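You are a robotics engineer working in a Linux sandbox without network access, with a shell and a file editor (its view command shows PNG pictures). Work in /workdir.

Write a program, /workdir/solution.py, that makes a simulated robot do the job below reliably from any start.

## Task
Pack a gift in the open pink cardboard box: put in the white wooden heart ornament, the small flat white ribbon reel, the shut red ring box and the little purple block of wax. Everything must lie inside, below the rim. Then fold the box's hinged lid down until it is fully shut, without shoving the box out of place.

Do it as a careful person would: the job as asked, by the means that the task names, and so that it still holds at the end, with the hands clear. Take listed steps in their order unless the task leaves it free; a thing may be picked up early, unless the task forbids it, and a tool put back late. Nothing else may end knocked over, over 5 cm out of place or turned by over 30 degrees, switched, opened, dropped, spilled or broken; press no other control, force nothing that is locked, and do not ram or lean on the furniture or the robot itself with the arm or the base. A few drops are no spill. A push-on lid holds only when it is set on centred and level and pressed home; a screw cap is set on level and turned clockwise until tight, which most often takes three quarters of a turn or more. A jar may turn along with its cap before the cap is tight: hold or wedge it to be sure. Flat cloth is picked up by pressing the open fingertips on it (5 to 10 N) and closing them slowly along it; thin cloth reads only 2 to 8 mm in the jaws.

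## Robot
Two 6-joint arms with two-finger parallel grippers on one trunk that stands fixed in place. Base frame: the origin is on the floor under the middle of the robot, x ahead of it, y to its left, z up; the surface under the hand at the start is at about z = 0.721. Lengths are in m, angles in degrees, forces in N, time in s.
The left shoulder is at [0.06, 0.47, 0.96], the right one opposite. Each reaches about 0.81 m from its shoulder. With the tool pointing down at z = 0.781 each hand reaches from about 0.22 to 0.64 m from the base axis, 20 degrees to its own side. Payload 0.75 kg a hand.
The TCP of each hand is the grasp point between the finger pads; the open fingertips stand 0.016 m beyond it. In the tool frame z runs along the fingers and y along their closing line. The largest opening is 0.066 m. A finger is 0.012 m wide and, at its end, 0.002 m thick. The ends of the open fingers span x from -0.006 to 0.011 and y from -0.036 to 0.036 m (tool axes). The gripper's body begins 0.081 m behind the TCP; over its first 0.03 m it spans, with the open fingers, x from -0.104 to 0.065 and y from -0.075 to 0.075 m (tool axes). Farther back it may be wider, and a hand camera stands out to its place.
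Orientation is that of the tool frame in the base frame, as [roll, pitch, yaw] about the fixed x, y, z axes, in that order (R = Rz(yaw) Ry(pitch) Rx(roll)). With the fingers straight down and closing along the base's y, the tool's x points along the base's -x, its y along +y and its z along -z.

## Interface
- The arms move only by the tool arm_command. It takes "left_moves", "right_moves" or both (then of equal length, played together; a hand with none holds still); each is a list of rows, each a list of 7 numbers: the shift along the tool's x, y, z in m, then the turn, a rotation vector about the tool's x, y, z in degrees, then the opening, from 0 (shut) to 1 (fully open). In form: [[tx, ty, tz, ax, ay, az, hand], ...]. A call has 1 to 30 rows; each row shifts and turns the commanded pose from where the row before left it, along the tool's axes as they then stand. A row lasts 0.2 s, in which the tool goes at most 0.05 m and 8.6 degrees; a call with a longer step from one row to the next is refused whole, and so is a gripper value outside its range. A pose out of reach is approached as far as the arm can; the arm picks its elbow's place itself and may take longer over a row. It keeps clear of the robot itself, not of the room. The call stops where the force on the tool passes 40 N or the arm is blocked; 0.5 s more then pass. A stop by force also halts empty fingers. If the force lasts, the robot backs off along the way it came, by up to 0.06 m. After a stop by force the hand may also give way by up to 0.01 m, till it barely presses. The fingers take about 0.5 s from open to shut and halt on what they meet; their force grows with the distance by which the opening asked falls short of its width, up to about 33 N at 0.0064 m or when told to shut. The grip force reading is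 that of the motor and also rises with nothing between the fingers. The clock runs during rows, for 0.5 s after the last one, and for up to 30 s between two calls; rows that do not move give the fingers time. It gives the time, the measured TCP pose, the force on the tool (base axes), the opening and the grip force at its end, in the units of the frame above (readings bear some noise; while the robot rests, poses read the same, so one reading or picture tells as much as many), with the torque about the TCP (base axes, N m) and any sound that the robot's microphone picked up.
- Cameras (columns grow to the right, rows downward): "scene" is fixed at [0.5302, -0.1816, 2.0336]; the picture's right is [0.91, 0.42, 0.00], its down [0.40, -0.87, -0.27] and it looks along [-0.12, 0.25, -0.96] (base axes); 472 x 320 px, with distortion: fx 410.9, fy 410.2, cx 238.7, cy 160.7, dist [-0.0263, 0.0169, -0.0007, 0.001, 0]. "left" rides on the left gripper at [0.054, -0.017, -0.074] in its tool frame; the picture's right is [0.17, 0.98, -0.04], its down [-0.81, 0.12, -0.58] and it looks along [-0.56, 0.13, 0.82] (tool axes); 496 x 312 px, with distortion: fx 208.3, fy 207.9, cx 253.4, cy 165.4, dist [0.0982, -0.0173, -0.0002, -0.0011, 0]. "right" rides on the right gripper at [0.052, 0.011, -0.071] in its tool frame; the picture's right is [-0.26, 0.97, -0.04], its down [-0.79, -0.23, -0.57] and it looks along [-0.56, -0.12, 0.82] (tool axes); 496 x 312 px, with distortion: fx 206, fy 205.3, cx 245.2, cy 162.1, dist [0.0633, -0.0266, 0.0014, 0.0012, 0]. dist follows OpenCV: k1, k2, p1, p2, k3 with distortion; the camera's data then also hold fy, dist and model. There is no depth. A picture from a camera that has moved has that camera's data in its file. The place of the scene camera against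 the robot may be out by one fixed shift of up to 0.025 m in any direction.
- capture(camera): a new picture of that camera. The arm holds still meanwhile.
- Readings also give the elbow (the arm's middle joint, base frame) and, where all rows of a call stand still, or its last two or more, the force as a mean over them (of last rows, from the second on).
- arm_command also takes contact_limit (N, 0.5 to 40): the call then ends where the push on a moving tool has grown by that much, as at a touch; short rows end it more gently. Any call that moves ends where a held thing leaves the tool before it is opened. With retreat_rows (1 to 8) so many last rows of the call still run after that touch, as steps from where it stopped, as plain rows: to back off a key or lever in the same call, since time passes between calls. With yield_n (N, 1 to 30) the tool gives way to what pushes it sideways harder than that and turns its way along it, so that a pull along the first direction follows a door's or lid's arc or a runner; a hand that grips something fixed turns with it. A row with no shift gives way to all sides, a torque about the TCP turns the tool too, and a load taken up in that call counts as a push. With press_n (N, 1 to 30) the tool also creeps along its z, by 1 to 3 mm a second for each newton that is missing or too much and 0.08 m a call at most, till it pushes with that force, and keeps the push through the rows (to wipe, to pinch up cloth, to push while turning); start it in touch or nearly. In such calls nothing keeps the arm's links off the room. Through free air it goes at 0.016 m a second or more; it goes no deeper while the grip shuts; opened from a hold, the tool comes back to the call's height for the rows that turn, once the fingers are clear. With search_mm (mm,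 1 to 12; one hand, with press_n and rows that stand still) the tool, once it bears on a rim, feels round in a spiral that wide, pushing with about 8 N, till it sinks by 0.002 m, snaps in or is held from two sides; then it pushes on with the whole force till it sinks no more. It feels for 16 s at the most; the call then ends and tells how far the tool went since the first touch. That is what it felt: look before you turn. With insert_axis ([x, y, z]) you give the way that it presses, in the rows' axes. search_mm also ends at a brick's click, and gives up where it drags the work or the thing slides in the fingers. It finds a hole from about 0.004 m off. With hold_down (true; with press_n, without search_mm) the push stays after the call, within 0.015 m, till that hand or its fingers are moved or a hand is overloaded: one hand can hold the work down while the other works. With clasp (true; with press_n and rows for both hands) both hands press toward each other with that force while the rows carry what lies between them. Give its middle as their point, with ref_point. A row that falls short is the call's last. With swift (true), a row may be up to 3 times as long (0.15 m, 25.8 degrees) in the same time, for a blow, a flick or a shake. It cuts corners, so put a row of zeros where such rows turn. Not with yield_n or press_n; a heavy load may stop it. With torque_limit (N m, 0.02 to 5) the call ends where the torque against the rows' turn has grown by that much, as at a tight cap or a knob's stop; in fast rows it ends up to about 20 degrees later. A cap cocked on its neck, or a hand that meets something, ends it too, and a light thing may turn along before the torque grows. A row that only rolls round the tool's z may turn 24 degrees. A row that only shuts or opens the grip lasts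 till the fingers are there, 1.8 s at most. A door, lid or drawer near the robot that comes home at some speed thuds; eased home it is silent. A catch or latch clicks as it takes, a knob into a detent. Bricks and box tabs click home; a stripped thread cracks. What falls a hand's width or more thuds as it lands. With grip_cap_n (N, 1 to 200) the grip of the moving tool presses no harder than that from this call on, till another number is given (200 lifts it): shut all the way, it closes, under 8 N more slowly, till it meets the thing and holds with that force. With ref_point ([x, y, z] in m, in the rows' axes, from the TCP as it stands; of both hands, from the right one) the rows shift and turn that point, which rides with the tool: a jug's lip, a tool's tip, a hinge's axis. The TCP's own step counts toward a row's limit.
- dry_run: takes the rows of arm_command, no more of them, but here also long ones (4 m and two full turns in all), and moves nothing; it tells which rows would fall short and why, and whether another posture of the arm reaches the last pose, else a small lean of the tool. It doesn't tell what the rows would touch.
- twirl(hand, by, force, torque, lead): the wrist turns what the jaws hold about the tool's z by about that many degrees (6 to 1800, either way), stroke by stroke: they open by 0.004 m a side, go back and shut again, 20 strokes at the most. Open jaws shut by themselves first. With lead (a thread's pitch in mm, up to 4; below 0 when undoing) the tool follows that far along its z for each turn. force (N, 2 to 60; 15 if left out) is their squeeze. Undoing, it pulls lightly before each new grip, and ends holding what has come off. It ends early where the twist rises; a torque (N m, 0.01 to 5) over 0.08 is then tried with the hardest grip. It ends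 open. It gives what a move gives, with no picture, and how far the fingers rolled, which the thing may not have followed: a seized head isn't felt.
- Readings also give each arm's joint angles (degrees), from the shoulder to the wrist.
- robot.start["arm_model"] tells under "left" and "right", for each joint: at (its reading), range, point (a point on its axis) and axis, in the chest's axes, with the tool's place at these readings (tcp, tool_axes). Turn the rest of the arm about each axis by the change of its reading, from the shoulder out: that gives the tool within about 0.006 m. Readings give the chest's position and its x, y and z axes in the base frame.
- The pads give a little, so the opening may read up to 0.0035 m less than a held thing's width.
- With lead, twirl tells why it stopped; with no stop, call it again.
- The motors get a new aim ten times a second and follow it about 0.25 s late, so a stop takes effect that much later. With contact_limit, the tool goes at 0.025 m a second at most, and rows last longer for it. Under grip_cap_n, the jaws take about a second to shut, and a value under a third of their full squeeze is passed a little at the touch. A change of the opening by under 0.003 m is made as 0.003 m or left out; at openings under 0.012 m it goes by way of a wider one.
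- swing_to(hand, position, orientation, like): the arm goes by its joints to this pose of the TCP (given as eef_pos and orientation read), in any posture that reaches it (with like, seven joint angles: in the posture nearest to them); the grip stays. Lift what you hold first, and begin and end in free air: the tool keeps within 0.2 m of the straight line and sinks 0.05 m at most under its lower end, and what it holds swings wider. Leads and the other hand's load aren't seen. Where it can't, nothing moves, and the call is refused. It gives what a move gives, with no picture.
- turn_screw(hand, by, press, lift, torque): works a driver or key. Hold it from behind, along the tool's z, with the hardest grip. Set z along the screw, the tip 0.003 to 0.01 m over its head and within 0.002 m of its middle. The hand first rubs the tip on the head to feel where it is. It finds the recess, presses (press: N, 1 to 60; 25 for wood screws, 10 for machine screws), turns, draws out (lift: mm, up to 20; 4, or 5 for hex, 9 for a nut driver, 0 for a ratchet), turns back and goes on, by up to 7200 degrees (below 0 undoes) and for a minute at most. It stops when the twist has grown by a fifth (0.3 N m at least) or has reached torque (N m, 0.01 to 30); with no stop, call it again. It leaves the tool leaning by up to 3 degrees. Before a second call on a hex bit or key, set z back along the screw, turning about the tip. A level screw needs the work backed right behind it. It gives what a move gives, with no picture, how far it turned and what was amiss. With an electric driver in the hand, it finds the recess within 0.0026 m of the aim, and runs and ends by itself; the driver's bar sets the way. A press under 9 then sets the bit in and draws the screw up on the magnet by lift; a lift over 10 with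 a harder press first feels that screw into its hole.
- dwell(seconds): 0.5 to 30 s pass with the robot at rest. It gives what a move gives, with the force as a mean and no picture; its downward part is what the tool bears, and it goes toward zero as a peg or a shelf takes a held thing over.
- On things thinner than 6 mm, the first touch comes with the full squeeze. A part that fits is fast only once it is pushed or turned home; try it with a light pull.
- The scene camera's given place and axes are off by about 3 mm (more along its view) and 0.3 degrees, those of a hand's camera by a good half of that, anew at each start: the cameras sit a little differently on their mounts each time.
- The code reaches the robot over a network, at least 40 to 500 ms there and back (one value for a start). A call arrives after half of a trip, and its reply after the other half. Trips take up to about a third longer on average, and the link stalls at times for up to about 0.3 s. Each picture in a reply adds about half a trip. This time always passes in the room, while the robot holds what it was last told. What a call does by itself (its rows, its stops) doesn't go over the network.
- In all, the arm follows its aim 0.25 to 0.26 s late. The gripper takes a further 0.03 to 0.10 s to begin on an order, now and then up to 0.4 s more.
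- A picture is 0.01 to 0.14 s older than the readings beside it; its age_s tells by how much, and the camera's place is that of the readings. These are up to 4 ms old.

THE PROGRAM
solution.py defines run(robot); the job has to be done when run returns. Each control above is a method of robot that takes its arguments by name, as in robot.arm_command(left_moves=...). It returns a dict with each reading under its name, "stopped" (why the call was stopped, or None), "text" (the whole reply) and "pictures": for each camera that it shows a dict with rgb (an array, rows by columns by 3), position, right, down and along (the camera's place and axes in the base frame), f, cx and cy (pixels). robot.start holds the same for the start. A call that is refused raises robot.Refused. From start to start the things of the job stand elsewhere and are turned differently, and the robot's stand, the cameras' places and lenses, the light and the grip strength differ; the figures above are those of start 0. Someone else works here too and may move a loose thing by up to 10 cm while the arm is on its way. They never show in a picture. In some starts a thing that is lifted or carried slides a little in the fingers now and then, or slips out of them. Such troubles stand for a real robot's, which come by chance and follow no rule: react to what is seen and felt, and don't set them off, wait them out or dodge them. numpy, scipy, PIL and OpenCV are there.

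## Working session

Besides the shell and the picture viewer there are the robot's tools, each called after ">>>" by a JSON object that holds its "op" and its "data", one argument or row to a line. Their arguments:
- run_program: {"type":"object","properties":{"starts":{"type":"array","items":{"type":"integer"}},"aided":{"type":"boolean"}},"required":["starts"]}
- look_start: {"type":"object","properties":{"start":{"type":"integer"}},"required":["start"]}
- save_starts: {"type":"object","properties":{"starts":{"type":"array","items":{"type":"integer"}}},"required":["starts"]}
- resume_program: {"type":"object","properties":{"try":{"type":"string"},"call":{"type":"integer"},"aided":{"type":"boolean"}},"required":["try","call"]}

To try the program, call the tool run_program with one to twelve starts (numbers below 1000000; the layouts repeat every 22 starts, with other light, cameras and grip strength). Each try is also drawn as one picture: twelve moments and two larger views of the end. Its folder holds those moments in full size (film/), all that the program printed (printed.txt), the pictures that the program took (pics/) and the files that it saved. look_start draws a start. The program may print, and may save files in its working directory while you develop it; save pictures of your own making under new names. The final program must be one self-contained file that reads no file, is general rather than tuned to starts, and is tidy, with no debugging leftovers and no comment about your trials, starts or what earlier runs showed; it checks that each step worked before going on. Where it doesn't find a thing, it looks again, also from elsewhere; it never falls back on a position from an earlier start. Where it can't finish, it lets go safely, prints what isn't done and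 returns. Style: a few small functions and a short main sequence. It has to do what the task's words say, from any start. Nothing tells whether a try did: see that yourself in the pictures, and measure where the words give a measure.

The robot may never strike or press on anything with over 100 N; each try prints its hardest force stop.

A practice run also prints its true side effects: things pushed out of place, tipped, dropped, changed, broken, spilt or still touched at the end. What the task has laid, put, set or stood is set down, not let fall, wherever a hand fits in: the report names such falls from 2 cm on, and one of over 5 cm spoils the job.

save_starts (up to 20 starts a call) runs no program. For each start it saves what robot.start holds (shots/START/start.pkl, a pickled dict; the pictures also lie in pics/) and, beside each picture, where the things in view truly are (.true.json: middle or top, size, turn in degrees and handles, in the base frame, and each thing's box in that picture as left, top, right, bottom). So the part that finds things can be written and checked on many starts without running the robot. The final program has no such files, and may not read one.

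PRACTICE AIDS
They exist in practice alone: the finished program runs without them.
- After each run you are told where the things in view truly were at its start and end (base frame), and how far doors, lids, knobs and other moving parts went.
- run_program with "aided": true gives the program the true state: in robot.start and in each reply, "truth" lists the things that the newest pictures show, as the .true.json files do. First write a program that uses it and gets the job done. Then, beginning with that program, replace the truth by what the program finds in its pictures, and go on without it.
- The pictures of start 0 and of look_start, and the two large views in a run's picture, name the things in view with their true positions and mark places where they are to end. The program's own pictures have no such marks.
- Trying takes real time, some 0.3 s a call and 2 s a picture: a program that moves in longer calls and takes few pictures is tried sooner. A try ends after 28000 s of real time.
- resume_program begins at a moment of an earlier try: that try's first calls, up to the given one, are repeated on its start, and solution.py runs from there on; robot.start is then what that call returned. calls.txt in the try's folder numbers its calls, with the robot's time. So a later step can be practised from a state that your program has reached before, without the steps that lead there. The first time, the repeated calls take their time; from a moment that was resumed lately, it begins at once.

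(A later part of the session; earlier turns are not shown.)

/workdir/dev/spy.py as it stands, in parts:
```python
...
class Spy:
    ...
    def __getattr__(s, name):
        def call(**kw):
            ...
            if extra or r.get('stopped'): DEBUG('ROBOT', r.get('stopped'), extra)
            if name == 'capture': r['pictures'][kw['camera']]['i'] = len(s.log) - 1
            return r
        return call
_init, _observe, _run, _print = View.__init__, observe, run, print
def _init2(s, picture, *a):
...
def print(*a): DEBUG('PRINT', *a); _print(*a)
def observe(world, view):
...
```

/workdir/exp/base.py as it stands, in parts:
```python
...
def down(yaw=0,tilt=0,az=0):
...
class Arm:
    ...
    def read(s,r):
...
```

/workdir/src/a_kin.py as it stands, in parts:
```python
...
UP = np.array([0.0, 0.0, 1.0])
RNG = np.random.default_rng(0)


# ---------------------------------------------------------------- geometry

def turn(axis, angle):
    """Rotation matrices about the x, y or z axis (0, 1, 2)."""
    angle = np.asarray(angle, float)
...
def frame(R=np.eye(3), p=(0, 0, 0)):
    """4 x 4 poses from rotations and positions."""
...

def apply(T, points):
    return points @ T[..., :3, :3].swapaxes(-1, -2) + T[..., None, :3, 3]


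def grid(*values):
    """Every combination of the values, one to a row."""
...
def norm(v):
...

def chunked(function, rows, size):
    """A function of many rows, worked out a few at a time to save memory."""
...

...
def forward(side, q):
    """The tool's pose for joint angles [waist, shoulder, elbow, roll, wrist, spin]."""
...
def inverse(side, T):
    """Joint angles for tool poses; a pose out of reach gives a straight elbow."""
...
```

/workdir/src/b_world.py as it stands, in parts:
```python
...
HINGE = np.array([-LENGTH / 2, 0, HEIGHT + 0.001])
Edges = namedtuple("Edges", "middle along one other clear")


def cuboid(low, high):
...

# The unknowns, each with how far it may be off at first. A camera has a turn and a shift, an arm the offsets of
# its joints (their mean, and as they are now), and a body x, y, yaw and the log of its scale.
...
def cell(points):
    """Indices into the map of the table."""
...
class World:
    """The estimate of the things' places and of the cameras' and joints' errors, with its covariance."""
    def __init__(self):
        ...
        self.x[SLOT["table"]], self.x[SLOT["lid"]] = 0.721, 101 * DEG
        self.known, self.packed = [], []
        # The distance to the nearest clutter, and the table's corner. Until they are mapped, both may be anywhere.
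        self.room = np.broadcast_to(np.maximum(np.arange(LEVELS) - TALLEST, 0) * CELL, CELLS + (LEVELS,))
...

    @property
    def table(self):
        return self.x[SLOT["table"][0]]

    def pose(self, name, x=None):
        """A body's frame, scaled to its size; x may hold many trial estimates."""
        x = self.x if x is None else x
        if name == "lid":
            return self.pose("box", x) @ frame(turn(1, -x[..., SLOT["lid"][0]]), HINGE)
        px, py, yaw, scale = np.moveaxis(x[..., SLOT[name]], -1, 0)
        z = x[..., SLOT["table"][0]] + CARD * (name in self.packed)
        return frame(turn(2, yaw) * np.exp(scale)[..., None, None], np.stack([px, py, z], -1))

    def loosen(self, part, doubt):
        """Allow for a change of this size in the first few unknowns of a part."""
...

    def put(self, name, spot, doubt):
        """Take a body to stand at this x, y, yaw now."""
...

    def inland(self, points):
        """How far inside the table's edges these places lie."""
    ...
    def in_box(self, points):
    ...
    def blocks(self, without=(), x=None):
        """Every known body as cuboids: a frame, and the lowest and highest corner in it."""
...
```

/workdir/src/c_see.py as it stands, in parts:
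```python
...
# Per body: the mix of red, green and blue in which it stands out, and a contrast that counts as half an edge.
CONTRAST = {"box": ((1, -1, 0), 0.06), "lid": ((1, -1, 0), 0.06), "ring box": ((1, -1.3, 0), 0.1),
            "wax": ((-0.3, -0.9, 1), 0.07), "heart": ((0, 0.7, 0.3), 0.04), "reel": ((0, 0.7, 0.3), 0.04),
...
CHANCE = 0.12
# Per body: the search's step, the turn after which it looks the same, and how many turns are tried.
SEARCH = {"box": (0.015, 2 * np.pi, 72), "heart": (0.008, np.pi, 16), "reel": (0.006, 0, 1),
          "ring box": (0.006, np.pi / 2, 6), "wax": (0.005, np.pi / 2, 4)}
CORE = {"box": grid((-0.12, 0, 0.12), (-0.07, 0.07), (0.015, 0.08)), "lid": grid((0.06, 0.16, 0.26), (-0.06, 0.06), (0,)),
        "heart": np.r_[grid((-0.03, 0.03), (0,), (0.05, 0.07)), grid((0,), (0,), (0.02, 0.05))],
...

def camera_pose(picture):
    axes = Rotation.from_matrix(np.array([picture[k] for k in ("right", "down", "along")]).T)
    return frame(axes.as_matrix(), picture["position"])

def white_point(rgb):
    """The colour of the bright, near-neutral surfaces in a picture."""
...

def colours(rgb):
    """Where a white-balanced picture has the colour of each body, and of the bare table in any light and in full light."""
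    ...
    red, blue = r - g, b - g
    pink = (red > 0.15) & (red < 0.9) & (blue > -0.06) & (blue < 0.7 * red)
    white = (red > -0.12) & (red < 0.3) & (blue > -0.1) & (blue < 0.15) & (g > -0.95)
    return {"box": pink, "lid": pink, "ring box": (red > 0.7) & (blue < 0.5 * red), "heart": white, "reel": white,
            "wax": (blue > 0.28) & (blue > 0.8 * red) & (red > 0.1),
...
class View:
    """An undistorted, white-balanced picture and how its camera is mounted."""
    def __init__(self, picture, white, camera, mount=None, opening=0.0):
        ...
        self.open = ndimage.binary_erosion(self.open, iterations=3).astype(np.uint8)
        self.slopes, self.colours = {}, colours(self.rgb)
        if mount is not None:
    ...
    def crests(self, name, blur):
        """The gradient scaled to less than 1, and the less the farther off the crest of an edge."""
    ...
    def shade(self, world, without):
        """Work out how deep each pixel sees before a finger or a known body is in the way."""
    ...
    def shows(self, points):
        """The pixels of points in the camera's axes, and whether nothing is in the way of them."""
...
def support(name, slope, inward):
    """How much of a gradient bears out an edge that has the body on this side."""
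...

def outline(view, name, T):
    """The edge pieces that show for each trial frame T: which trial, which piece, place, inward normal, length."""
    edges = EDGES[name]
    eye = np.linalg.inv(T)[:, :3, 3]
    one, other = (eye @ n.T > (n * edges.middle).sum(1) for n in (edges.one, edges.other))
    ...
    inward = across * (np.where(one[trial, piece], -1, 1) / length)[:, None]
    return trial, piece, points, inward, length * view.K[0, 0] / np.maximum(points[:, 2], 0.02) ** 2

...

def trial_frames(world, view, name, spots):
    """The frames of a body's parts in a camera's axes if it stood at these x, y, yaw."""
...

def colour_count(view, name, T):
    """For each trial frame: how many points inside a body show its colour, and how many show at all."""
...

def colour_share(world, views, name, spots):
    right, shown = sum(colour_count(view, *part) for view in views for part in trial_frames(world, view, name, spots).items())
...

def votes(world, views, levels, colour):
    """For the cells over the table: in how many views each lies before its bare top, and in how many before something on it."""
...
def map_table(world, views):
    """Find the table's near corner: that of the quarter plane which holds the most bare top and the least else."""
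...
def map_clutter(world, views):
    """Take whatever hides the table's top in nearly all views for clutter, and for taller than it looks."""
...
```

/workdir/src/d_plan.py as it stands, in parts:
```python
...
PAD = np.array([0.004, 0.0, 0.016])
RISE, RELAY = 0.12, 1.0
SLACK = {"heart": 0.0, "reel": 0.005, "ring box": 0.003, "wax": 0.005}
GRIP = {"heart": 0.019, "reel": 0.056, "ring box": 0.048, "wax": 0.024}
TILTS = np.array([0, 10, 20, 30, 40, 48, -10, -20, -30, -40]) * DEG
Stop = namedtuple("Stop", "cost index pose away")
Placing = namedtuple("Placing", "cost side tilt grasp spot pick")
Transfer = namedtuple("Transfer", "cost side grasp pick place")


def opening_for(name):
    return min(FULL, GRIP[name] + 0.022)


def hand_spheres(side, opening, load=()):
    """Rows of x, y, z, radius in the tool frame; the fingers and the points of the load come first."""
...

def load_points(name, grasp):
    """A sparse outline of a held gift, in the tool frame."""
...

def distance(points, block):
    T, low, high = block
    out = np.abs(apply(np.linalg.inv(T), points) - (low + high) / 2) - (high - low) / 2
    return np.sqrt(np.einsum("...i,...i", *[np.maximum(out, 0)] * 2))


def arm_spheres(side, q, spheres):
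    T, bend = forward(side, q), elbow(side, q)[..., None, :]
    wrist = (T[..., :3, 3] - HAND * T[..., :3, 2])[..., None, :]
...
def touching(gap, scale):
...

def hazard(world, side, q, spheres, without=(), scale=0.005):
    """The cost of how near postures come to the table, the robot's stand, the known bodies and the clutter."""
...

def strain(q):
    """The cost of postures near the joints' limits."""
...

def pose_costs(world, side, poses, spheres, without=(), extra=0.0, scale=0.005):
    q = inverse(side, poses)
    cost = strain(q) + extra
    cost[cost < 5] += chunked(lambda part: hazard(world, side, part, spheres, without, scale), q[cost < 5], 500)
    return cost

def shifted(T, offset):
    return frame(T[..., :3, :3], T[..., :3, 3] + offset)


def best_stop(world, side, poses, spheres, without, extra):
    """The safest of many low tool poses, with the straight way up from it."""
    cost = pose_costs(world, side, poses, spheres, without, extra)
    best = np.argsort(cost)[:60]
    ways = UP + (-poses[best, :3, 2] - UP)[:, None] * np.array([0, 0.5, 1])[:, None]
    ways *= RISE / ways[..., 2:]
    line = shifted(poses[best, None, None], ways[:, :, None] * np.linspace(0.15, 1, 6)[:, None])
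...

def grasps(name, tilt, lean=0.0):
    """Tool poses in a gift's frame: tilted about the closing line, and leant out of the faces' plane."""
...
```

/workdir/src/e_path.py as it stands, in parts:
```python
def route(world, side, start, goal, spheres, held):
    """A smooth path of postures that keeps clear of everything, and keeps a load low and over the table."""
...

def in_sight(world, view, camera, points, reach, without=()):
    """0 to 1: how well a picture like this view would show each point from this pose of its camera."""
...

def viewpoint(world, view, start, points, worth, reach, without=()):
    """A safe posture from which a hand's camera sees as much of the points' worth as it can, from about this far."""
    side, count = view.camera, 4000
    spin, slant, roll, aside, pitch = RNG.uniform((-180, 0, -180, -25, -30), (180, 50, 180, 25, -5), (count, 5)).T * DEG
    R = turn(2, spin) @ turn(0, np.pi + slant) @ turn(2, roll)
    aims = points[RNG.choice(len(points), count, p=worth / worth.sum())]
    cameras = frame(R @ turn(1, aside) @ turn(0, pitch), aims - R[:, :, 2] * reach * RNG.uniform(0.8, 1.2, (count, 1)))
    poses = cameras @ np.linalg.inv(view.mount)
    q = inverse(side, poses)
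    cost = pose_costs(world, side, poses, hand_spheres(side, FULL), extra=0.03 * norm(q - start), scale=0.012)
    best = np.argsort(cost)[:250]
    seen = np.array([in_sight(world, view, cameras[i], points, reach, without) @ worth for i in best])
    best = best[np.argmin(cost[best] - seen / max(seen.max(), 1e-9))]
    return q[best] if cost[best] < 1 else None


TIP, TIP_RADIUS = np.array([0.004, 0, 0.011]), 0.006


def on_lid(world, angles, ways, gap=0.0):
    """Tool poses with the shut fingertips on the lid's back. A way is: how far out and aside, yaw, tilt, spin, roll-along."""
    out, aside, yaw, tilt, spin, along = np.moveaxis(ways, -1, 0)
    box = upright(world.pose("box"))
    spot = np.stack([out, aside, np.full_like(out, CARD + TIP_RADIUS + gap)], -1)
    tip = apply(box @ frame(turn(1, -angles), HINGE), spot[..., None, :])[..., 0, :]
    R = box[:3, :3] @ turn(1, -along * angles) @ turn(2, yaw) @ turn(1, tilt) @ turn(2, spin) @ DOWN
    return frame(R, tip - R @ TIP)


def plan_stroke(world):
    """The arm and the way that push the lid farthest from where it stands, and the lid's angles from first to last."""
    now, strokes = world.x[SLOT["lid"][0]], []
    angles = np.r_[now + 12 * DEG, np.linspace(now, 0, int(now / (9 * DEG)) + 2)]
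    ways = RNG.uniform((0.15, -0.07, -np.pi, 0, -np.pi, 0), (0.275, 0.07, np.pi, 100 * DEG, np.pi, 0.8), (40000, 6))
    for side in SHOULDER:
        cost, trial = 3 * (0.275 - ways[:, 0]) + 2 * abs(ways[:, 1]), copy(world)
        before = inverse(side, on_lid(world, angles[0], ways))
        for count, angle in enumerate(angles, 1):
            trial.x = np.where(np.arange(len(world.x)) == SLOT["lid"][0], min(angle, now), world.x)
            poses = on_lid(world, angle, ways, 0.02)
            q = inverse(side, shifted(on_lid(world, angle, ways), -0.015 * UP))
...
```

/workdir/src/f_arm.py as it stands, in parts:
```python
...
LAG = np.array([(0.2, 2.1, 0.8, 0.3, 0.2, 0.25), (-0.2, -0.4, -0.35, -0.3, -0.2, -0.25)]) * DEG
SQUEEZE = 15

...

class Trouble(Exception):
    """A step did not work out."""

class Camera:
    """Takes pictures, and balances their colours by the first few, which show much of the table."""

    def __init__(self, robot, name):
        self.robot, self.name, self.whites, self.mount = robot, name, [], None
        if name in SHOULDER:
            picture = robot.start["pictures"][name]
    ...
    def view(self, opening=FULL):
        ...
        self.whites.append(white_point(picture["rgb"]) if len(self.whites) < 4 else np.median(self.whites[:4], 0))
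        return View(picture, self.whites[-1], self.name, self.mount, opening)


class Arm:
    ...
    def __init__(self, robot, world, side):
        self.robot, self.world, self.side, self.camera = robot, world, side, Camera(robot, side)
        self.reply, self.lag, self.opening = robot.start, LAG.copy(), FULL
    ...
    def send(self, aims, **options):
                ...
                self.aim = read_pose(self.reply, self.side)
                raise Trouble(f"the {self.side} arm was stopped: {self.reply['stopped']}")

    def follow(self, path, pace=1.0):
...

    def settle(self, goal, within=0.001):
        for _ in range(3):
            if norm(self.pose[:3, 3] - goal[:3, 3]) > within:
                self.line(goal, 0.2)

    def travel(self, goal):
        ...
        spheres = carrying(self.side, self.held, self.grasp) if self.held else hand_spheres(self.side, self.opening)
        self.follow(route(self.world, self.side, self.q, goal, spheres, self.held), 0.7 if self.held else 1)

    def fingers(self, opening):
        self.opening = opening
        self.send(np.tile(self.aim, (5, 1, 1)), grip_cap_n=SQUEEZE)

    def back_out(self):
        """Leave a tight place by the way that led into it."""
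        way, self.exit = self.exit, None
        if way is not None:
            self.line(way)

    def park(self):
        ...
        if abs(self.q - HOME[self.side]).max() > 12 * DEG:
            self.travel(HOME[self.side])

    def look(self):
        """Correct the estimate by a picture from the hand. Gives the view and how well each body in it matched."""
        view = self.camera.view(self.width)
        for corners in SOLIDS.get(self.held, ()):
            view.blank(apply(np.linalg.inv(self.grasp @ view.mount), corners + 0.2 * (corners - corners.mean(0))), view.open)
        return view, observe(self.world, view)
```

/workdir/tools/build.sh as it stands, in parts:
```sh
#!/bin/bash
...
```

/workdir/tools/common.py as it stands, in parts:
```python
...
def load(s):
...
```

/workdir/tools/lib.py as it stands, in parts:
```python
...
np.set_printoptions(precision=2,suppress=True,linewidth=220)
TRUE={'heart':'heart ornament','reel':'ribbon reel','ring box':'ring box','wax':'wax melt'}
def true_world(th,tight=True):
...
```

```bash
cd /workdir && grep "^\[45\] see" runs/011_start0/notes.txt; cp -r src /tmp/src_v1 && python3 - <<'E'
def edit(p,pairs):
    s=open(p).read()
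    for a,b in pairs:
        assert s.count(a)==1,(p,a,s.count(a))
        s=s.replace(a,b)
    open(p,'w').write(s)
def between(p,a,b,new):
    s=open(p).read();i=s.index(a);j=s.index(b,i) if b else len(s);open(p,'w').write(s[:i]+new+s[j:])
import inspect
open('tools/ed.py','w').write('''def edit(p,*pairs):
    s=open(p).read()
    for a,b in zip(pairs[::2],pairs[1::2]):
        assert s.count(a)==1,(p,a,s.count(a))
        s=s.replace(a,b)
    open(p,'w').write(s)
def between(p,a,b,new):
    s=open(p).read();i=s.index(a);j=s.index(b,i+1) if b else len(s);open(p,'w').write(s[:i]+new+s[j:])
A,B,C,D,E,F,G=['/workdir/src/'+n+'.py' for n in('a_kin','b_world','c_see','d_plan','e_path','f_arm','g_task')]
''')
E
python3 - <<'EE'
exec(open('/workdir/tools/ed.py').read())
edit(A,'''RNG = np.random.default_rng(0)

''','''RNG = np.random.default_rng(0)


class Trouble(Exception):
    """A step did not work out."""

''','''def apply(T, points):''','''def shifted(T, offset):
    return frame(T[..., :3, :3], T[..., :3, 3] + offset)


def rigid(T):
    """A body's frame without its scale."""
    return frame(T[:3, :3] / norm(T[:3, 0]), T[:3, 3])


def apply(T, points):''','''def chunked(''','''def distance(points, block):
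    """How far points lie from a cuboid, given by its frame and its lowest and highest corner."""
    T, low, high = block
    out = np.abs(apply(np.linalg.inv(T), points) - (low + high) / 2) - (high - low) / 2
    return np.sqrt(np.einsum("...i,...i", *[np.maximum(out, 0)] * 2))


def chunked(''')
edit(B,'''Edges = namedtuple("Edges", "middle along one other clear")
''','''Edges = namedtuple("Edges", "middle along one other clear")
Lie = namedtuple("Lie", "name frame height period sides grip level")
''','''# The unknowns, each''','''
def lying(name, R, period, sides=0, grip=0.0, level=0.0):
    """A way for a body to lie, turned by R. It looks the same after a turn by the period (in degrees), and can be
    gripped from so many sides, across this width, this far above its own foot."""
    corners = np.vstack(SOLIDS[name]) @ R.T
    low, high = corners.min(0), corners.max(0)
    return Lie(name, frame(R, -np.r_[(low + high)[:2] / 2, low[2]]), high[2] - low[2], period * DEG, sides, grip, level)


# The usual way comes first. A heart that has rolled onto a lobe has no grips of its own, for it is stood up again.
LEVEL, TIPPED = np.eye(3), turn(0, 90 * DEG)
LIES = {name: [lying(name, *way) for way in ways] for name, ways in {
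    "box": [(LEVEL, 360)],
    "heart": [(LEVEL, 180, 2, 0.019, 0.049), (turn(2, 90 * DEG) @ TIPPED, 360, 2, 0.05, 0.004), (turn(1, 66 * DEG), 360)],
    "reel": [(LEVEL, 0, 24, 0.056, 0.007), (TIPPED, 180, 2, 0.014, 0.007)],
    "ring box": [(LEVEL, 90, 4, 0.048, 0.013), (TIPPED, 180, 2, 0.035, 0.0175)],
    "wax": [(LEVEL, 90, 4, 0.024, 0.007), (TIPPED, 180, 2, 0.014, 0.007)]}.items()}

# The unknowns, each''','''        self.known, self.packed = [], []
''','''        self.known, self.packed, self.lie = [], [], {name: lies[0] for name, lies in LIES.items()}
''','''np.stack([px, py, z], -1))
''','''np.stack([px, py, z], -1)) @ self.lie[name].frame

    def spot(self, name):
        """A body's x, y and yaw."""
        return self.x[SLOT[name][:3]]

    def handling(self, name):
        """The way of lying for which a gift is gripped, and in which it is set down."""
        return self.lie[name] if self.lie[name].sides else LIES[name][0]
''','''    def pose(self, name, x=None):''','''    @property
    def lid(self):
        return self.x[SLOT["lid"][0]]

    def with_lid(self, angle):
        """A copy in which the lid stands at this angle."""
        other = copy(self)
        other.x = np.where(np.arange(len(self.x)) == SLOT["lid"][0], angle, self.x)
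        return other

    def pose(self, name, x=None):''')
between(B,'    def put(','    def inland(','''    def put(self, lie, spot, doubt):
        """Take a body to lie in this way at this x, y, yaw now. What is packed goes along with the box."""
        name, slot, before = lie.name, SLOT[lie.name][:3], self.spot(lie.name)
        self.x[slot], self.cov[slot, :], self.cov[:, slot] = spot, 0, 0
        self.loosen(name, doubt)
        self.forget(name)
        self.known, self.lie = self.known + [name], {**self.lie, name: lie}
        if name == "box":
            self.known += ["lid"] * ("lid" not in self.known)
            for gift in self.packed:
                self.put(self.lie[gift], spot + turn(2, spot[2] - before[2]) @ (self.spot(gift) - before), [0.005, 0.005, 4 * DEG])
        elif self.in_box(spot[None])[0]:
            self.packed.append(name)

    def forget(self, name):
        self.known, self.packed = ([n for n in names if n != name] for names in (self.known, self.packed))

''')
edit(C,'''"ring box": ((1, -1.3, 0), 0.1)''','''"ring box": ((0.5, -1, -0.3), 0.08)''',
'''# Per body: the search's step, the turn after which it looks the same, and how many turns are tried.
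SEARCH = {"box": (0.015, 2 * np.pi, 72), "heart": (0.008, np.pi, 16), "reel": (0.006, 0, 1),
          "ring box": (0.006, np.pi / 2, 6), "wax": (0.005, np.pi / 2, 4)}
''','''# Per body: the search's steps in x, y and yaw, and a few points inside it.
STEP = {name: np.array([step, step, yaw * DEG]) for name, step, yaw in
        (("box", 0.015, 5), ("heart", 0.008, 12), ("reel", 0.006, 15), ("ring box", 0.006, 15), ("wax", 0.005, 22.5))}
''','''

def camera_pose(picture):''','''Find = namedtuple("Find", "score lie spot")


def camera_pose(picture):''',
'def colours(rgb):','def colours(rgb, blown):',
'''    pink = (red > 0.15) & (red < 0.9) & (blue > -0.06) & (blue < 0.7 * red)
    white = (red > -0.12) & (red < 0.3) & (blue > -0.1) & (blue < 0.15) & (g > -0.95)
''','''    pink = (red > 0.15) & (red < 0.9) & (blue > -0.06) & (blue < 0.7 * red) | blown[..., 0] & (red > 0.04)
    white = (red > -0.12) & (red < 0.3) & (blue > -0.1) & (blue < 0.15) & (g > -0.95) | blown.all(2)
''','colours(self.rgb)','colours(self.rgb, self.rgb * white > 245)',
'def outline(view, name, T):','def outline(view, name, T, stride=1):',
'    edges = EDGES[name]\n','    edges = Edges(*(column[::stride] for column in EDGES[name]))\n',
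'inward, length * view.K[0, 0]','inward, stride * length * view.K[0, 0]')
between(C,'def trial_frames(','def colour_count(','''def trial_frames(world, lie, spots):
    """The frames of a body's parts if it lay in this way at these x, y, yaw."""
    z = world.table + CARD * world.in_box(spots) * (lie.name in GIFTS)
    T = frame(turn(2, spots[:, 2]), np.c_[spots[:, :2], z]) @ lie.frame
    return [(lie.name, T)] + [("lid", T @ frame(turn(1, -world.lid), HINGE))] * (lie.name == "box")


''')
between(C,'def colour_share(','def votes(','''def plausible(world, views, lie, spots):
    """Whether the views show a body's colour at each of these spots, and no other gift is there."""
    parts = trial_frames(world, lie, spots)
    right, shown = sum(colour_count(view, name, np.linalg.inv(view.fitted) @ T) for view in views for name, T in parts)
    keep = right > 0.7 * (shown + 0.5)
    for block in world.blocks(["box", "lid", lie.name]) * (lie.name in GIFTS):
        keep[keep] = distance(apply(parts[0][1][keep], CORE[lie.name]), block).min(1) > 0
    return keep


def evidence(world, views, lie, spots, blur=0.8):
    """For each spot, how strongly the views' edges and colours speak for a body lying there."""
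    total = np.zeros(len(spots))
    for name, frames in trial_frames(world, lie, spots):
        for view in views:
            T = np.linalg.inv(view.fitted) @ frames
            right, inside = colour_count(view, name, T)
            seen = np.flatnonzero(inside)
            trial, _, points, inward, length = outline(view, name, T[seen], 3 if len(spots) > 1000 else 1)
            pixels, shown = view.shows(points)
            trial, length = seen[trial], np.minimum(length, 24) * shown
            fit = support(name, view.at(view.crests(name, blur), pixels), inward) - CHANCE - 0.4 * ((inside - right) / (inside + 1))[trial]
            total += np.bincount(trial, length * fit, len(spots)) / np.sqrt(np.bincount(trial, length, len(spots)) + 20)
    return total


def anywhere(spots):
    return np.min([norm(spots[:, :2] - shoulder[:2]) for shoulder in SHOULDER.values()], 0) < 0.8


def near(spot, radius, swing=np.pi):
    return lambda spots: (norm(spots[:, :2] - spot[:2]) < radius) & (np.cos(spots[:, 2] - spot[2]) >= np.cos(swing))


def search(world, views, lie, allowed):
    """The allowed x, y and yaw on the table at which the views best show a body lying in this way."""
    step = STEP[lie.name]
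    for view in views:
        view.shade(world, [lie.name] if lie.name in GIFTS else world.known)
    spots = grid(np.arange(0.18, 0.85, step[0]), np.arange(-0.65, 0.65, step[1]), np.arange(0, max(lie.period - DEG, DEG), step[2]))
    spots = spots[(world.inland(spots) > -CELL) & allowed(spots)]
    spots = spots[chunked(lambda part: plausible(world, views, lie, part), spots, 20000)]
    for width, blur in ((0, 2), (0.5, 1.2), (0.25, 0.8), (0.12, 0.8)):
        if not len(spots):
            return Find(0, lie, None)
        if width:
            nudges = RNG.normal(size=(len(spots), 900 // len(spots), 3)) * width * step
            spots = np.r_[spots, (spots[:, None] + nudges).reshape(-1, 3)]
        score = chunked(lambda part: evidence(world, views, lie, part, blur), spots, 4000)
        spots = spots[np.argsort(-score)[:20 if width else 60]]
    return Find(score.max(), lie, spots[0])


def locate(world, views, name, enough, allowed=anywhere):
    """Seek a body in the views, lying in any of its ways, and enter it if there is enough evidence for it."""
    usual, *others = (search(world, views, lie, allowed) for lie in LIES[name])
    DEBUG("locate", name, usual.spot, [round(float(find.score), 1) for find in [usual] + others])
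    best = max([usual] + [find._replace(score=0.85 * find.score) for find in others], key=lambda find: find.score)
    if best.score > enough:
        world.put(best.lie, best.spot, [0.03, 0.03, 6 * DEG] if len(views) == 1 else [0.005, 0.005, 4 * DEG])
    return best.score > enough


def strayed(world, view, name, radius):
    """Whether a view shows a body clearly better a little way off than where it was. If so, it is entered there."""
    spot = world.spot(name)
    find = search(world, [view], world.lie[name], near(spot, radius, 50 * DEG))
    if find.score < max(evidence(world, [view], find.lie, spot[None])[0], 0) + 0.5:
        return False
    change = find.spot - spot
    DEBUG("strayed?", name, change * (1e3, 1e3, 1 / DEG), find.score, evidence(world, [view], find.lie, spot[None])[0])
    if norm(change[:2]) + abs(change[2]) * LENGTH / 2 * (name == "box") < 0.008:
        return False
    world.put(find.lie, find.spot, [0.004, 0.004, 2 * DEG])
    return True


''')
EE
python3 - <<'EE'
exec(open('/workdir/tools/ed.py').read())
edit(D,'''GRIP = {"heart": 0.019, "reel": 0.056, "ring box": 0.048, "wax": 0.024}
''','','''def opening_for(name):
    return min(FULL, GRIP[name] + 0.022)
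''','''def opening_for(lie, play=0.022):
    return min(FULL, lie.grip + play)
''')
between(D,'def distance(','def arm_spheres(','')
between(D,'def shifted(','def best_stop(','')
between(D,'def hazard(','def strain(','''def hazard(world, side, q, spheres, without=(), wide=False):
    """The cost of how near postures come to the table, the robot's stand, the known bodies and the clutter.
    A wide berth also keeps out of the box."""
    centres, radii = arm_spheres(side, q, spheres)
    above, scale = centres[..., 2] - world.table, 0.012 if wide else 0.005
    gap = np.minimum(above + 0.03 * (radii < 0.0125), distance(centres, STAND))
    for name in set(world.known) - set(without):
        for block in [SOLIDS[name][0][[0, -1]]] if wide and name == "box" else BLOCKS[name]:
            gap = np.minimum(gap, distance(centres, (world.pose(name), *np.array(block))) + SLACK.get(name, 0) * (name in world.packed))
    room = world.room[(*cell(centres), np.clip(np.rint(above / CELL).astype(int), 0, LEVELS - 1))]
    return touching((gap - radii).min(-1), scale) + 0.5 * np.exp(-(room - radii).min(-1) / (scale + 0.007))


''')
edit(D,'extra=0.0, scale=0.005):','extra=0.0, wide=False):','spheres, without, scale), q','spheres, without, wide), q')
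between(D,'def grasps(',None,'''def grasps(lie, tilt, lean=0.0):
    """Tool poses in a gift's own frame: tilted about the closing line, and leant out of the faces' plane."""
    R = turn(2, np.arange(lie.sides) * 2 * np.pi / lie.sides) @ turn(0, lean) @ turn(1, -tilt) @ DOWN
    depth = (0.005 - 0.0055 * abs(np.sin(tilt))) / np.cos(tilt)
    return np.linalg.inv(lie.frame) @ frame(R, apply(lie.frame, lie.level * UP) + R[:, :, 2] * depth - R @ PAD)


def tilt_cost(tilt):
    return 0.15 * tilt ** 2


def best_pick(world, side, lie, tilt):
    leans = np.array([0, -10, 10, -20, 20] if lie is LIES["heart"][0] else [0]) * DEG
    options = np.concatenate([grasps(lie, tilt, lean) for lean in leans])
    stop = best_stop(world, side, rigid(world.pose(lie.name)) @ options, hand_spheres(side, opening_for(lie)),
                     [lie.name], np.repeat(8 * leans ** 2, lie.sides) + tilt_cost(tilt))
    return stop, grasps(lie, tilt)[stop.index % lie.sides]


def carrying(side, lie, grasp):
    return hand_spheres(side, opening_for(lie, LET_GO), load_points(lie, grasp))


def box_spots(world, lie):
    """Poses for a gift in the box, some a little over its floor, with the cost of that."""
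    drops = (0,) if lie.height > 1.2 * lie.grip else (0, 0.007, 0.014)
    x, y, yaw, drop = grid(np.linspace(-0.12, 0.12, 21), np.linspace(-0.06, 0.06, 11), np.arange(24) * 15 * DEG, drops).T
    local = frame(turn(2, yaw), np.c_[x, y, CARD + drop]) @ lie.frame
    fits = (np.abs(apply(local, extremes(lie))[..., :2]) < np.array([LENGTH, WIDTH]) / 2 - CARD - 0.007).all((1, 2))
    return rigid(world.pose("box")) @ local[fits], 2000 * drop[fits] ** 2


def placings(world, lie, relay):
    """The cheapest ways to have a gift in either hand and set it in the box, spread over the box's floor."""
    spots, extra = box_spots(world, lie)
    found = []
    for side in SHOULDER:
        for tilt in TILTS:
            pick, grasp = best_pick(world, side, lie, tilt)
            getting = min(pick.cost, relay + tilt_cost(tilt) + 0.3 * (tilt < 0))
            if getting < 4:
                cost = pose_costs(world, side, spots @ grasp, carrying(side, lie, grasp), [lie.name], extra + getting)
                found += [Placing(cost[i], side, tilt, grasp, spots[i], pick if getting == pick.cost else None)
                          for i in np.argsort(cost)[:400] if cost[i] < 10]
    kinds = {}
    for p in sorted(found, key=lambda p: p.cost):
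        heading = np.arctan2(*(p.spot @ p.grasp)[:2, 1]) % np.pi
        kinds.setdefault((*np.rint(p.spot[:2, 3] / 0.012), p.side, int(heading / (np.pi / 6))), p)
    return list(kinds.values())[:300]


def crowding(name, placed, later, placings):
    """For each way to place a gift and each way to place a later one: how much the first is in the way."""
    spheres = {}
    for p in placings:
        spheres.setdefault((p.side, p.tilt), carrying(p.side, later, p.grasp))
    points = np.array([apply(p.spot @ p.grasp, spheres[p.side, p.tilt][:, :3]) for p in placings])
    radii = spheres[p.side, p.tilt][:, 3]
    gap = np.array([np.min([distance(points, (p.spot, *np.array(block))) - radii for block in BLOCKS[name]], (0, 2)) for p in placed])
    return touching(gap + SLACK[name], 0.005)


def best_placing(world, lies, relay):
    """How to place the first of these gifts so that there is room for the others, too."""
    options = [placings(world, lie, RELAY if i else relay) for i, lie in enumerate(lies)]
    chosen, total = np.zeros((1, 0), int), np.zeros(1)
    for k, (lie, ways) in enumerate(zip(lies, options)):
        if not ways:
            break
        cost = total[:, None] + [p.cost for p in ways]
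        for j in range(k):
            cost = cost + crowding(lies[j].name, options[j], lie, ways)[chosen[:, j]]
        before, way = np.unravel_index(np.argsort(cost, None)[:8000], cost.shape)
        chosen, total = np.c_[chosen[before], way], cost[before, way]
    return options[0][chosen[0, 0]] if options[0] else None


def table_spots(world, lie):
    """Poses for a gift on free table, with the cost of being near its edge or other things."""
    xy = grid(np.arange(0.2, 0.8, 0.02), np.arange(-0.4, 0.4, 0.02))
    points = np.c_[xy, np.full(len(xy), world.table + 0.01)]
    free = np.min([world.inland(xy), world.room[(*cell(xy), 1)]] +
                  [distance(points, block) for block in world.blocks([lie.name])], 0) - SIZE[lie.name][0] / 2
    keep = (free > 0.012) & ~world.in_box(points)
    spots = frame(turn(2, np.arange(24) * 15 * DEG), points[keep, None] - 0.01 * UP) @ lie.frame
    return spots.reshape(-1, 4, 4), np.repeat(0.5 * np.exp(-free[keep] / 0.02), 24)


def relay_spots(world, lie, side, tilt):
    """Poses on free table from which this arm could take a gift at this tilt, and what that would cost."""
    spots, extra = table_spots(world, lie)
    options = grasps(lie, tilt)[:None if lie.period else 1]
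    cost = pose_costs(world, side, spots[:, None] @ options, hand_spheres(side, opening_for(lie)), [lie.name]).min(1)
    return spots, extra + (cost if lie.period else np.repeat(cost.reshape(-1, 24).min(1), 24))


def plan_transfer(world, names, relay):
    """The next move of the first of these gifts: into the box, or to where the better placed arm can take it."""
    lies = [world.handling(name) for name in names]
    lie, way = lies[0], best_placing(world, lies, relay)
    if way is None:
        return None
    if way.pick is not None:
        nudges = RNG.normal(size=(200, 3)) * (0.003, 0.003, 4 * DEG) * (np.arange(200) > 0)[:, None]
        spots = frame(turn(2, nudges[:, 2]) @ way.spot[:3, :3], way.spot[:3, 3] + nudges * (1, 1, 0))
        extra, choices = 15 * norm(nudges[:, :2]), [(way.side, way.pick, way.grasp)]
    else:
        spots, extra = relay_spots(world, lie, way.side, way.tilt)
        choices = [(side, *best_pick(world, side, lie, tilt)) for side in SHOULDER for tilt in TILTS]
    best = None
    for side, pick, grasp in sorted(choices, key=lambda choice: choice[1].cost):
        if len(spots) and pick.cost < (best.cost if best else 10):
            place = best_stop(world, side, spots @ grasp, carrying(side, lie, grasp), [lie.name], extra)
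            if pick.cost + place.cost < (best.cost if best else 10):
                best = Transfer(pick.cost + place.cost, side, lie, grasp, pick, place)
    return best


''')
between(D,'def load_points(','def arm_spheres(','''def load_points(lie, grasp):
    """A sparse outline of a held gift, in the tool frame."""
    points = EDGES[lie.name].middle
    _, first = np.unique(np.floor(points / 0.024 + 0.5), axis=0, return_index=True)
    return apply(np.linalg.inv(grasp), np.vstack([points[first], extremes(lie)]))


def extremes(lie):
    """The corners of a gift that stand out farthest to the sides."""
    corners = np.vstack(SOLIDS[lie.name])
    return corners[np.unique(np.argmax(apply(lie.frame, corners) @ turn(2, np.arange(8) * np.pi / 4)[..., 0].T, 0))]


''')
edit(D,'RISE, RELAY = 0.12, 1.0','RISE, LET_GO, RELAY = 0.125, 0.012, 1.0','"cost side grasp pick place"','"cost side lie grasp pick place"')

between(E,'def route(','def in_sight(','''def route(world, side, start, goal, spheres, laden):
    """A smooth path of postures that keeps clear of everything, and keeps a load level, low and over free table."""
    t = np.linspace(0, 1, 101)[:, None]
    curve = np.hstack([(1 - t) ** 3, 3 * t * (1 - t) ** 2, 3 * t ** 2 * (1 - t), t ** 3])

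    def cost(controls):
        q = curve[2::3] @ controls
        poses, risk = forward(side, q), hazard(world, side, q, spheres, world.packed, True) + np.minimum(strain(q), 100)
        tcp, height = poses[..., :3, 3], poses[..., 2, 3] - world.table
        if laden:
            astray = np.minimum(world.inland(tcp), world.room[(*cell(tcp), 1)]) < 0.03
            manner = 2 * height + 0.4 * astray + 2 * (1 - poses[..., 2, :3] @ forward(side, goal)[2, :3])
        else:
            manner = 4 * np.maximum(0.3 - height, 0) * norm(tcp[:, -1] - tcp[:, 0])[:, None]
        length = 0.3 * norm(np.diff(tcp, axis=1)) + 0.05 * norm(np.diff(q, axis=1))
        return risk.max(1) + (risk + manner).mean(1) + length.sum(1)

    even = np.linspace(start, goal, 4)
    folded = np.c_[np.array([start, start, goal, goal])[:, 0], np.tile(HOME[side][1:5], (4, 1)), even[:, 5]]
    folds = np.linspace(0, 1.3, 6)
    trials = even + grid([0], folds, folds, [0])[..., None] * (folded - even)
    for width in (25, 15, 12, 9, 6, 4):
        best = trials[np.argsort(chunked(cost, trials, 15))[:4]]
        nudges = RNG.normal(size=(4, 20, 4, 6)) * width * DEG * np.array([0, 1, 1, 0])[:, None]
        trials = np.r_[best, (best[:, None] + nudges).reshape(-1, 4, 6)]
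    path = curve @ trials[np.argmin(chunked(cost, trials, 15))]
    risk = hazard(world, side, path, spheres, world.packed, True)
    DEBUG("route", risk[0], risk.max(), risk[-1])
    return path if risk.max() < max(risk[0], risk[-1], 0.5) + 0.2 else None


''')
between(E,'def viewpoint(',None,'''def viewpoint(world, view, start, points, worth, reach, without=()):
    """A safe posture from which a hand's camera sees as much of the points' worth as it can, from about this far."""
    side, count = view.camera, 4000
    spin, slant, roll, aside, pitch = RNG.uniform((-180, 0, -180, -25, -27), (180, 50, 180, 25, -5), (count, 5)).T * DEG
    R = turn(2, spin) @ turn(0, np.pi + slant) @ turn(2, roll)
    aims = points[RNG.choice(len(points), count, p=worth / worth.sum())]
    cameras = frame(R @ turn(1, aside) @ turn(0, pitch), aims - R[:, :, 2] * reach * RNG.uniform(0.8, 1.3, (count, 1)))
    poses = cameras @ np.linalg.inv(view.mount)
    q = inverse(side, poses)
    cost = pose_costs(world, side, poses, hand_spheres(side, FULL), extra=0.03 * norm(q - start), wide=True)
    best = [i for i in np.argsort(cost)[:250] if cost[i] < 0.5]
    if not best:
        return start
    seen = np.array([in_sight(world, view, cameras[i], points, reach, without) @ worth for i in best])
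    return q[best[np.argmin(cost[best] - seen / max(seen.max(), 1e-9))]]


TIP, TIP_RADIUS, RUN_UP = np.array([0.004, 0, 0.011]), 0.006, 12 * DEG


def on_lid(world, angles, ways, gap=0.0):
    """Tool poses with the shut fingertips on the lid's back. A way is: how far out on the shut lid, how much farther
    per radian, how far aside, the tool's yaw, tilt and spin, and the share of the lid's turn that it follows."""
    out, slide, aside, yaw, tilt, spin, along = np.moveaxis(ways, -1, 0)
    box = rigid(world.pose("box"))
    spot = np.stack(np.broadcast_arrays(out + slide * np.minimum(angles, world.lid), aside, CARD + TIP_RADIUS + gap), -1)
    tip = apply(box @ frame(turn(1, -angles), HINGE), spot[..., None, :])[..., 0, :]
    R = box[:3, :3] @ turn(1, -along * angles) @ turn(2, yaw) @ turn(1, tilt) @ turn(2, spin) @ DOWN
    return frame(R, tip - R @ TIP)


def plan_stroke(world, end):
    """The arm and the way that push the lid farthest toward this angle, and the lid's angles from first to last."""
    angles, strokes = np.r_[world.lid + RUN_UP, np.linspace(world.lid, end, int(abs(world.lid - end) / (9 * DEG)) + 2)], []
    ways = RNG.uniform((0.15, 0.015, -0.07, -np.pi, 0, -np.pi, 0), (0.275, 0.08, 0.07, np.pi, 100 * DEG, np.pi, 0.8), (60000, 7))
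    weakness = 5 * (0.275 - ways[:, 0]) + 2 * abs(ways[:, 2]) + 0.05 * ways[:, 4]
    ways[:, 0] -= ways[:, 1] * world.lid
    for side in SHOULDER:
        cost, before = weakness, inverse(side, on_lid(world, angles[0], ways))
        for count, angle in enumerate(angles, 1):
            q = inverse(side, shifted(on_lid(world, angle, ways), -0.015 * UP))
            jump, before = abs(q - before).max(1) > 40 * DEG, q
            extra = np.where(jump | (cost > 2.5), np.inf, strain(q))
            cost = cost + 2 / len(angles) * pose_costs(world.with_lid(min(angle, world.lid)), side, on_lid(world, angle, ways, 0.012),
                                                       hand_spheres(side, 0)[4:], extra=extra, wide=True)
            if count > 2 and cost.min() < 2.5:
                strokes.append((cost.min() + 2 * angle, side, ways[np.argmin(cost)], angles[:count]))
    if not strokes:
        raise Trouble("no way to reach the lid")
    return min(strokes, key=lambda stroke: stroke[0])[1:]


''')
between(F,'class Trouble','class Camera','')
edit(F,'SQUEEZE = 15','SQUEEZE = {"heart": 30, "reel": 15, "ring box": 22, "wax": 15}',
'''    def __init__(self, robot, name):
        self.robot, self.name, self.whites, self.mount = robot, name, [], None
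''','''    def __init__(self, robot, world, name):
        self.robot, self.world, self.name, self.whites, self.mount = robot, world, name, [], None
''','''        return View(picture, self.whites[-1], self.name, self.mount, opening)
''','''        view = View(picture, self.whites[-1], self.name, self.mount, opening)
        view.fitted = view.pose(self.world.x)
        return view
''','Camera(robot, side)','Camera(robot, world, side)',
'''                raise Trouble(f"the {self.side} arm was stopped: {self.reply['stopped']}")
''','''            if self.held and self.width < 0.008:
                lost, self.held = self.held, None
                raise Trouble(f"the {lost.name} slipped out of the fingers")
            if self.reply["stopped"]:
                raise Trouble(self.reply["stopped"])
''','''    def settle(self, goal, within=0.001):
        for _ in range(3):
            if norm(self.pose[:3, 3] - goal[:3, 3]) > within:
                self.line(goal, 0.2)
''','''    def settle(self, goal, within, tries=3):
        """Creep up on a tool pose. Gives how far off the tool stays."""
        for _ in range(tries):
            if norm(self.pose[:3, 3] - goal[:3, 3]) > within:
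                self.line(goal, 0.18)
        return norm(self.pose[:3, 3] - goal[:3, 3])
''','''        self.follow(route(self.world, self.side, self.q, goal, spheres, self.held), 0.7 if self.held else 1)

    def fingers(self, opening):
        self.opening = opening
        self.send(np.tile(self.aim, (5, 1, 1)), grip_cap_n=SQUEEZE)
''','''        for _ in range(4):
            path = route(self.world, self.side, self.q, goal, spheres, bool(self.held))
            if path is not None:
                return self.follow(path, 0.7 if self.held else 1)
        raise Trouble(f"no free route for the {self.side} arm")

    def fingers(self, opening, squeeze=15):
        self.opening = opening
        self.send(np.tile(self.aim, (5, 1, 1)), grip_cap_n=squeeze)
''','''        way, self.exit = self.exit, None
        if way is not None:
            self.line(way)
''','''        if self.exit is not None:
            self.line(self.exit)
        self.exit = None
''','''            self.travel(HOME[self.side])
''','''            self.travel(HOME[self.side])
        if self.opening < FULL:
            self.fingers(FULL)
''','for corners in SOLIDS.get(self.held, ()):','for corners in SOLIDS[self.held.name] if self.held else ():',
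'''        return view, observe(self.world, view)
''','''        return view, observe(self.world, view)

    def look_at(self, points, worth, reach, without=()):
        """Look from where the most of the points' worth is in sight. What has been seen is worth less afterwards."""
        self.travel(viewpoint(self.world, self.camera.sample, self.q, points, worth, reach, without))
        view, matches = self.look()
        worth *= 1 - 0.8 * in_sight(self.world, view, view.fitted, points, reach, without)
        return view, matches


class Crew:
    """The arms, the scene camera and what they have found out."""

    def __init__(self, robot):
        self.robot, self.world = robot, World()
        self.scene, self.arms = Camera(robot, self.world, "scene"), [Arm(robot, self.world, side) for side in SHOULDER]

    def arm(self, side):
        """This arm, once the other one is out of its way."""
        other, arm = sorted(self.arms, key=lambda arm: arm.side == side)
        other.park()
        return arm

    def nearest(self, name):
        return self.arm(min(SHOULDER, key=lambda side: norm((SHOULDER[side] - self.world.spot(name))[:2])))
''')
open(G,'w').write('''# ---------------------------------------------------------------- finding the things

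ENOUGH = {"box": 0.3, "heart": 4, "reel": 5, "ring box": 6, "wax": 1.5}


def glances(crew):
    """The scene camera's view, and then views from the hands, which stay higher than the open lid."""
    yield crew.scene.view()
    for side in SHOULDER:
        arm = crew.arm(side)
        for waist in (35, 65):
            arm.follow(np.linspace(arm.q, np.r_[-np.sign(SHOULDER[side][1]) * waist * DEG, HOME[side][1:4], 80 * DEG, 0], 40))
            yield arm.camera.view()
        arm.follow(np.linspace(arm.q, HOME[side], 40))


def find_box(crew):
    """Find the box, and in the same view the brightly coloured gifts, which help to tell where the cameras are."""
    world = crew.world
    for view in glances(crew):
        if locate(world, [view], "box", ENOUGH["box"]):
            for name in {"ring box", "wax"} - set(world.known):
                locate(world, [view], name, 0.5)
            observe(world, view)
            return view
    raise Trouble("the box is not to be seen")


def survey(crew):
    """Find the box, the table's edges, the clutter and the gifts that are not yet packed. Look closer if one is missing."""
    world = crew.world
    for name in set(GIFTS) - set(world.packed):
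        world.forget(name)
    views = [find_box(crew)]
    map_table(world, views)
    top = grid(np.arange(0.22, 0.8, 0.03), np.arange(-0.5, 0.5, 0.03), [world.table + 0.015])
    top = top[world.inland(top) > 0]
    points = np.r_[top, apply(world.pose("box"), SOLIDS["box"][0])]
    worth = np.ones(len(points))
    for reach in (0.45, 0.33):
        for side in SHOULDER:
            for share in (0.1, 0.02, 0.02, 0.02):
                worth[len(top):] = share * worth[:len(top)].sum()
                views.append(crew.arm(side).look_at(points, worth, reach)[0])
        for view in views:
            observe(copy(world), view)
        map_table(world, views)
        for name in [name for name in reversed(GIFTS) if name not in world.packed]:
            world.forget(name)
            if not locate(world, views, name, ENOUGH[name]) and reach < 0.4:
                locate(world, views, name, ENOUGH[name] / 2, world.in_box)
        if set(GIFTS) <= set(world.known):
            break
    map_clutter(world, views)


def watch_box(crew):
    if strayed(crew.world, crew.scene.view(), "box", 0.13):
        raise Trouble("the box has moved")


def check(crew, arm, name, doubt):
    """Look at a body from where the hand is, and make sure that it and the box are still in their places."""
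    watch_box(crew)
    crew.world.loosen(name, doubt)
    view, matches = arm.look()
    if name in GIFTS and (matches.get(name, 1) < MATCH[name] or strayed(crew.world, view, name, 0.05)):
        raise Trouble(f"the {name} is not where it was")


def inspect(world, arm, name):
    """See that a gift lies as it was set down, or else how it has come to lie."""
    points, views = apply(world.pose(name), CORE[name]), []
    worth, nearby = np.ones(len(points)), near(world.spot(name), 0.08)
    for _ in range(3):
        view, matches = arm.look_at(points, worth, 0.27, [name])
        if matches.get(name, 0) > 0.68:
            return
        views.append(view)
    world.forget(name)
    if not locate(world, views, name, 1.5, nearby):
        raise Trouble(f"the {name} is not where it was set down")


# ---------------------------------------------------------------- packing

def pick(crew, arm, plan):
    """Take a gift, aiming by a look from above it and another from close by, and lift it."""
    world, lie, stop = crew.world, plan.lie, plan.pick
    hold, hover = np.linalg.inv(rigid(world.pose(lie.name))) @ stop.pose, shifted(stop.pose, stop.away)
    clear = (world.table + world.lie[lie.name].height + 0.035 - stop.pose[2, 3]) / RISE
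    arm.travel(inverse(arm.side, hover))
    check(crew, arm, lie.name, [0.004, 0.004, 3 * DEG])
    arm.exit, arm.opening = hover, opening_for(lie)
    arm.line(shifted(rigid(world.pose(lie.name)) @ hold, clear * stop.away))
    check(crew, arm, lie.name, [0.001, 0.001, DEG])
    goal = rigid(world.pose(lie.name)) @ hold
    arm.settle(shifted(goal, (clear - 0.1) * stop.away), 0.001)
    if arm.settle(goal, 0.0015) > 0.005:
        raise Trouble(f"the fingers do not get down to the {lie.name}")
    DEBUG("at grip", (arm.pose - goal)[:3, 3] * 1e3)
    arm.fingers(0, SQUEEZE[lie.name])
    DEBUG("grip", lie.name, arm.width, arm.reply[arm.side + "_grasp_force"])
    if abs(arm.width - lie.grip) > 0.007:
        arm.fingers(opening_for(lie))
        raise Trouble(f"the fingers missed the {lie.name}")
    arm.held, arm.grasp = lie, plan.grasp
    world.forget(lie.name)
    arm.back_out()


def place(crew, arm, stop):
    """Set the held gift down, aiming by a look at the box, and see how it lies."""
    world, lie = crew.world, arm.held
    relative = np.linalg.inv(rigid(world.pose("box"))) @ stop.pose
    watch_box(crew)
    arm.travel(inverse(arm.side, shifted(stop.pose, stop.away)))
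    check(crew, arm, "box", [0.001, 0.001, 0.3 * DEG])
    goal = rigid(world.pose("box")) @ relative
    arm.exit = shifted(goal, stop.away)
    arm.settle(shifted(goal, 0.92 * stop.away), 0.002)
    arm.line(shifted(goal, 0.15 * stop.away))
    arm.settle(goal, 0.0025, 2)
    DEBUG("at place", (arm.pose - goal)[:3, 3] * 1e3, arm.width)
    if arm.pose[2, 3] - goal[2, 3] > 0.02:
        raise Trouble(f"the {lie.name} does not get down to its place")
    arm.held = None
    arm.fingers(opening_for(lie, LET_GO))
    T = arm.pose @ np.linalg.inv(lie.frame @ arm.grasp)
    world.put(lie, np.r_[T[:2, 3], np.arctan2(T[1, 0], T[0, 0])], [0.004, 0.004, 4 * DEG])
    arm.back_out()
    arm.opening = FULL
    world.loosen("box", [0.002, 0.002, 0.7 * DEG])
    inspect(world, arm, lie.name)


def unpacked(world):
    """The gifts that are outside the box, or lie in it in a way that reaches up to its rim."""
    return [name for name in GIFTS if name not in world.packed or not world.lie[name].sides]


def pack(crew, name):
    """Move a gift into the box, by way of the table where no one grip serves for both taking and placing it."""
    world = crew.world
    for relays in range(1, 4):
        waiting = [gift for gift in unpacked(world) if gift in world.known]
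        plan = name in waiting and plan_transfer(world, waiting[waiting.index(name):], RELAY * relays)
        if not plan:
            return
        DEBUG("plan", name, plan.side, plan.pick.cost, plan.place.cost, np.arccos(-(plan.lie.frame @ plan.grasp)[2, 2]) / DEG)
        arm = crew.arm(plan.side)
        pick(crew, arm, plan)
        place(crew, arm, plan.place)


def pack_gifts(crew):
    survey(crew)
    for name in GIFTS:
        pack(crew, name)
    for name in crew.world.packed:
        inspect(crew.world, crew.nearest("box"), name)
    if unpacked(crew.world):
        raise Trouble("not packed: " + ", ".join(unpacked(crew.world)))


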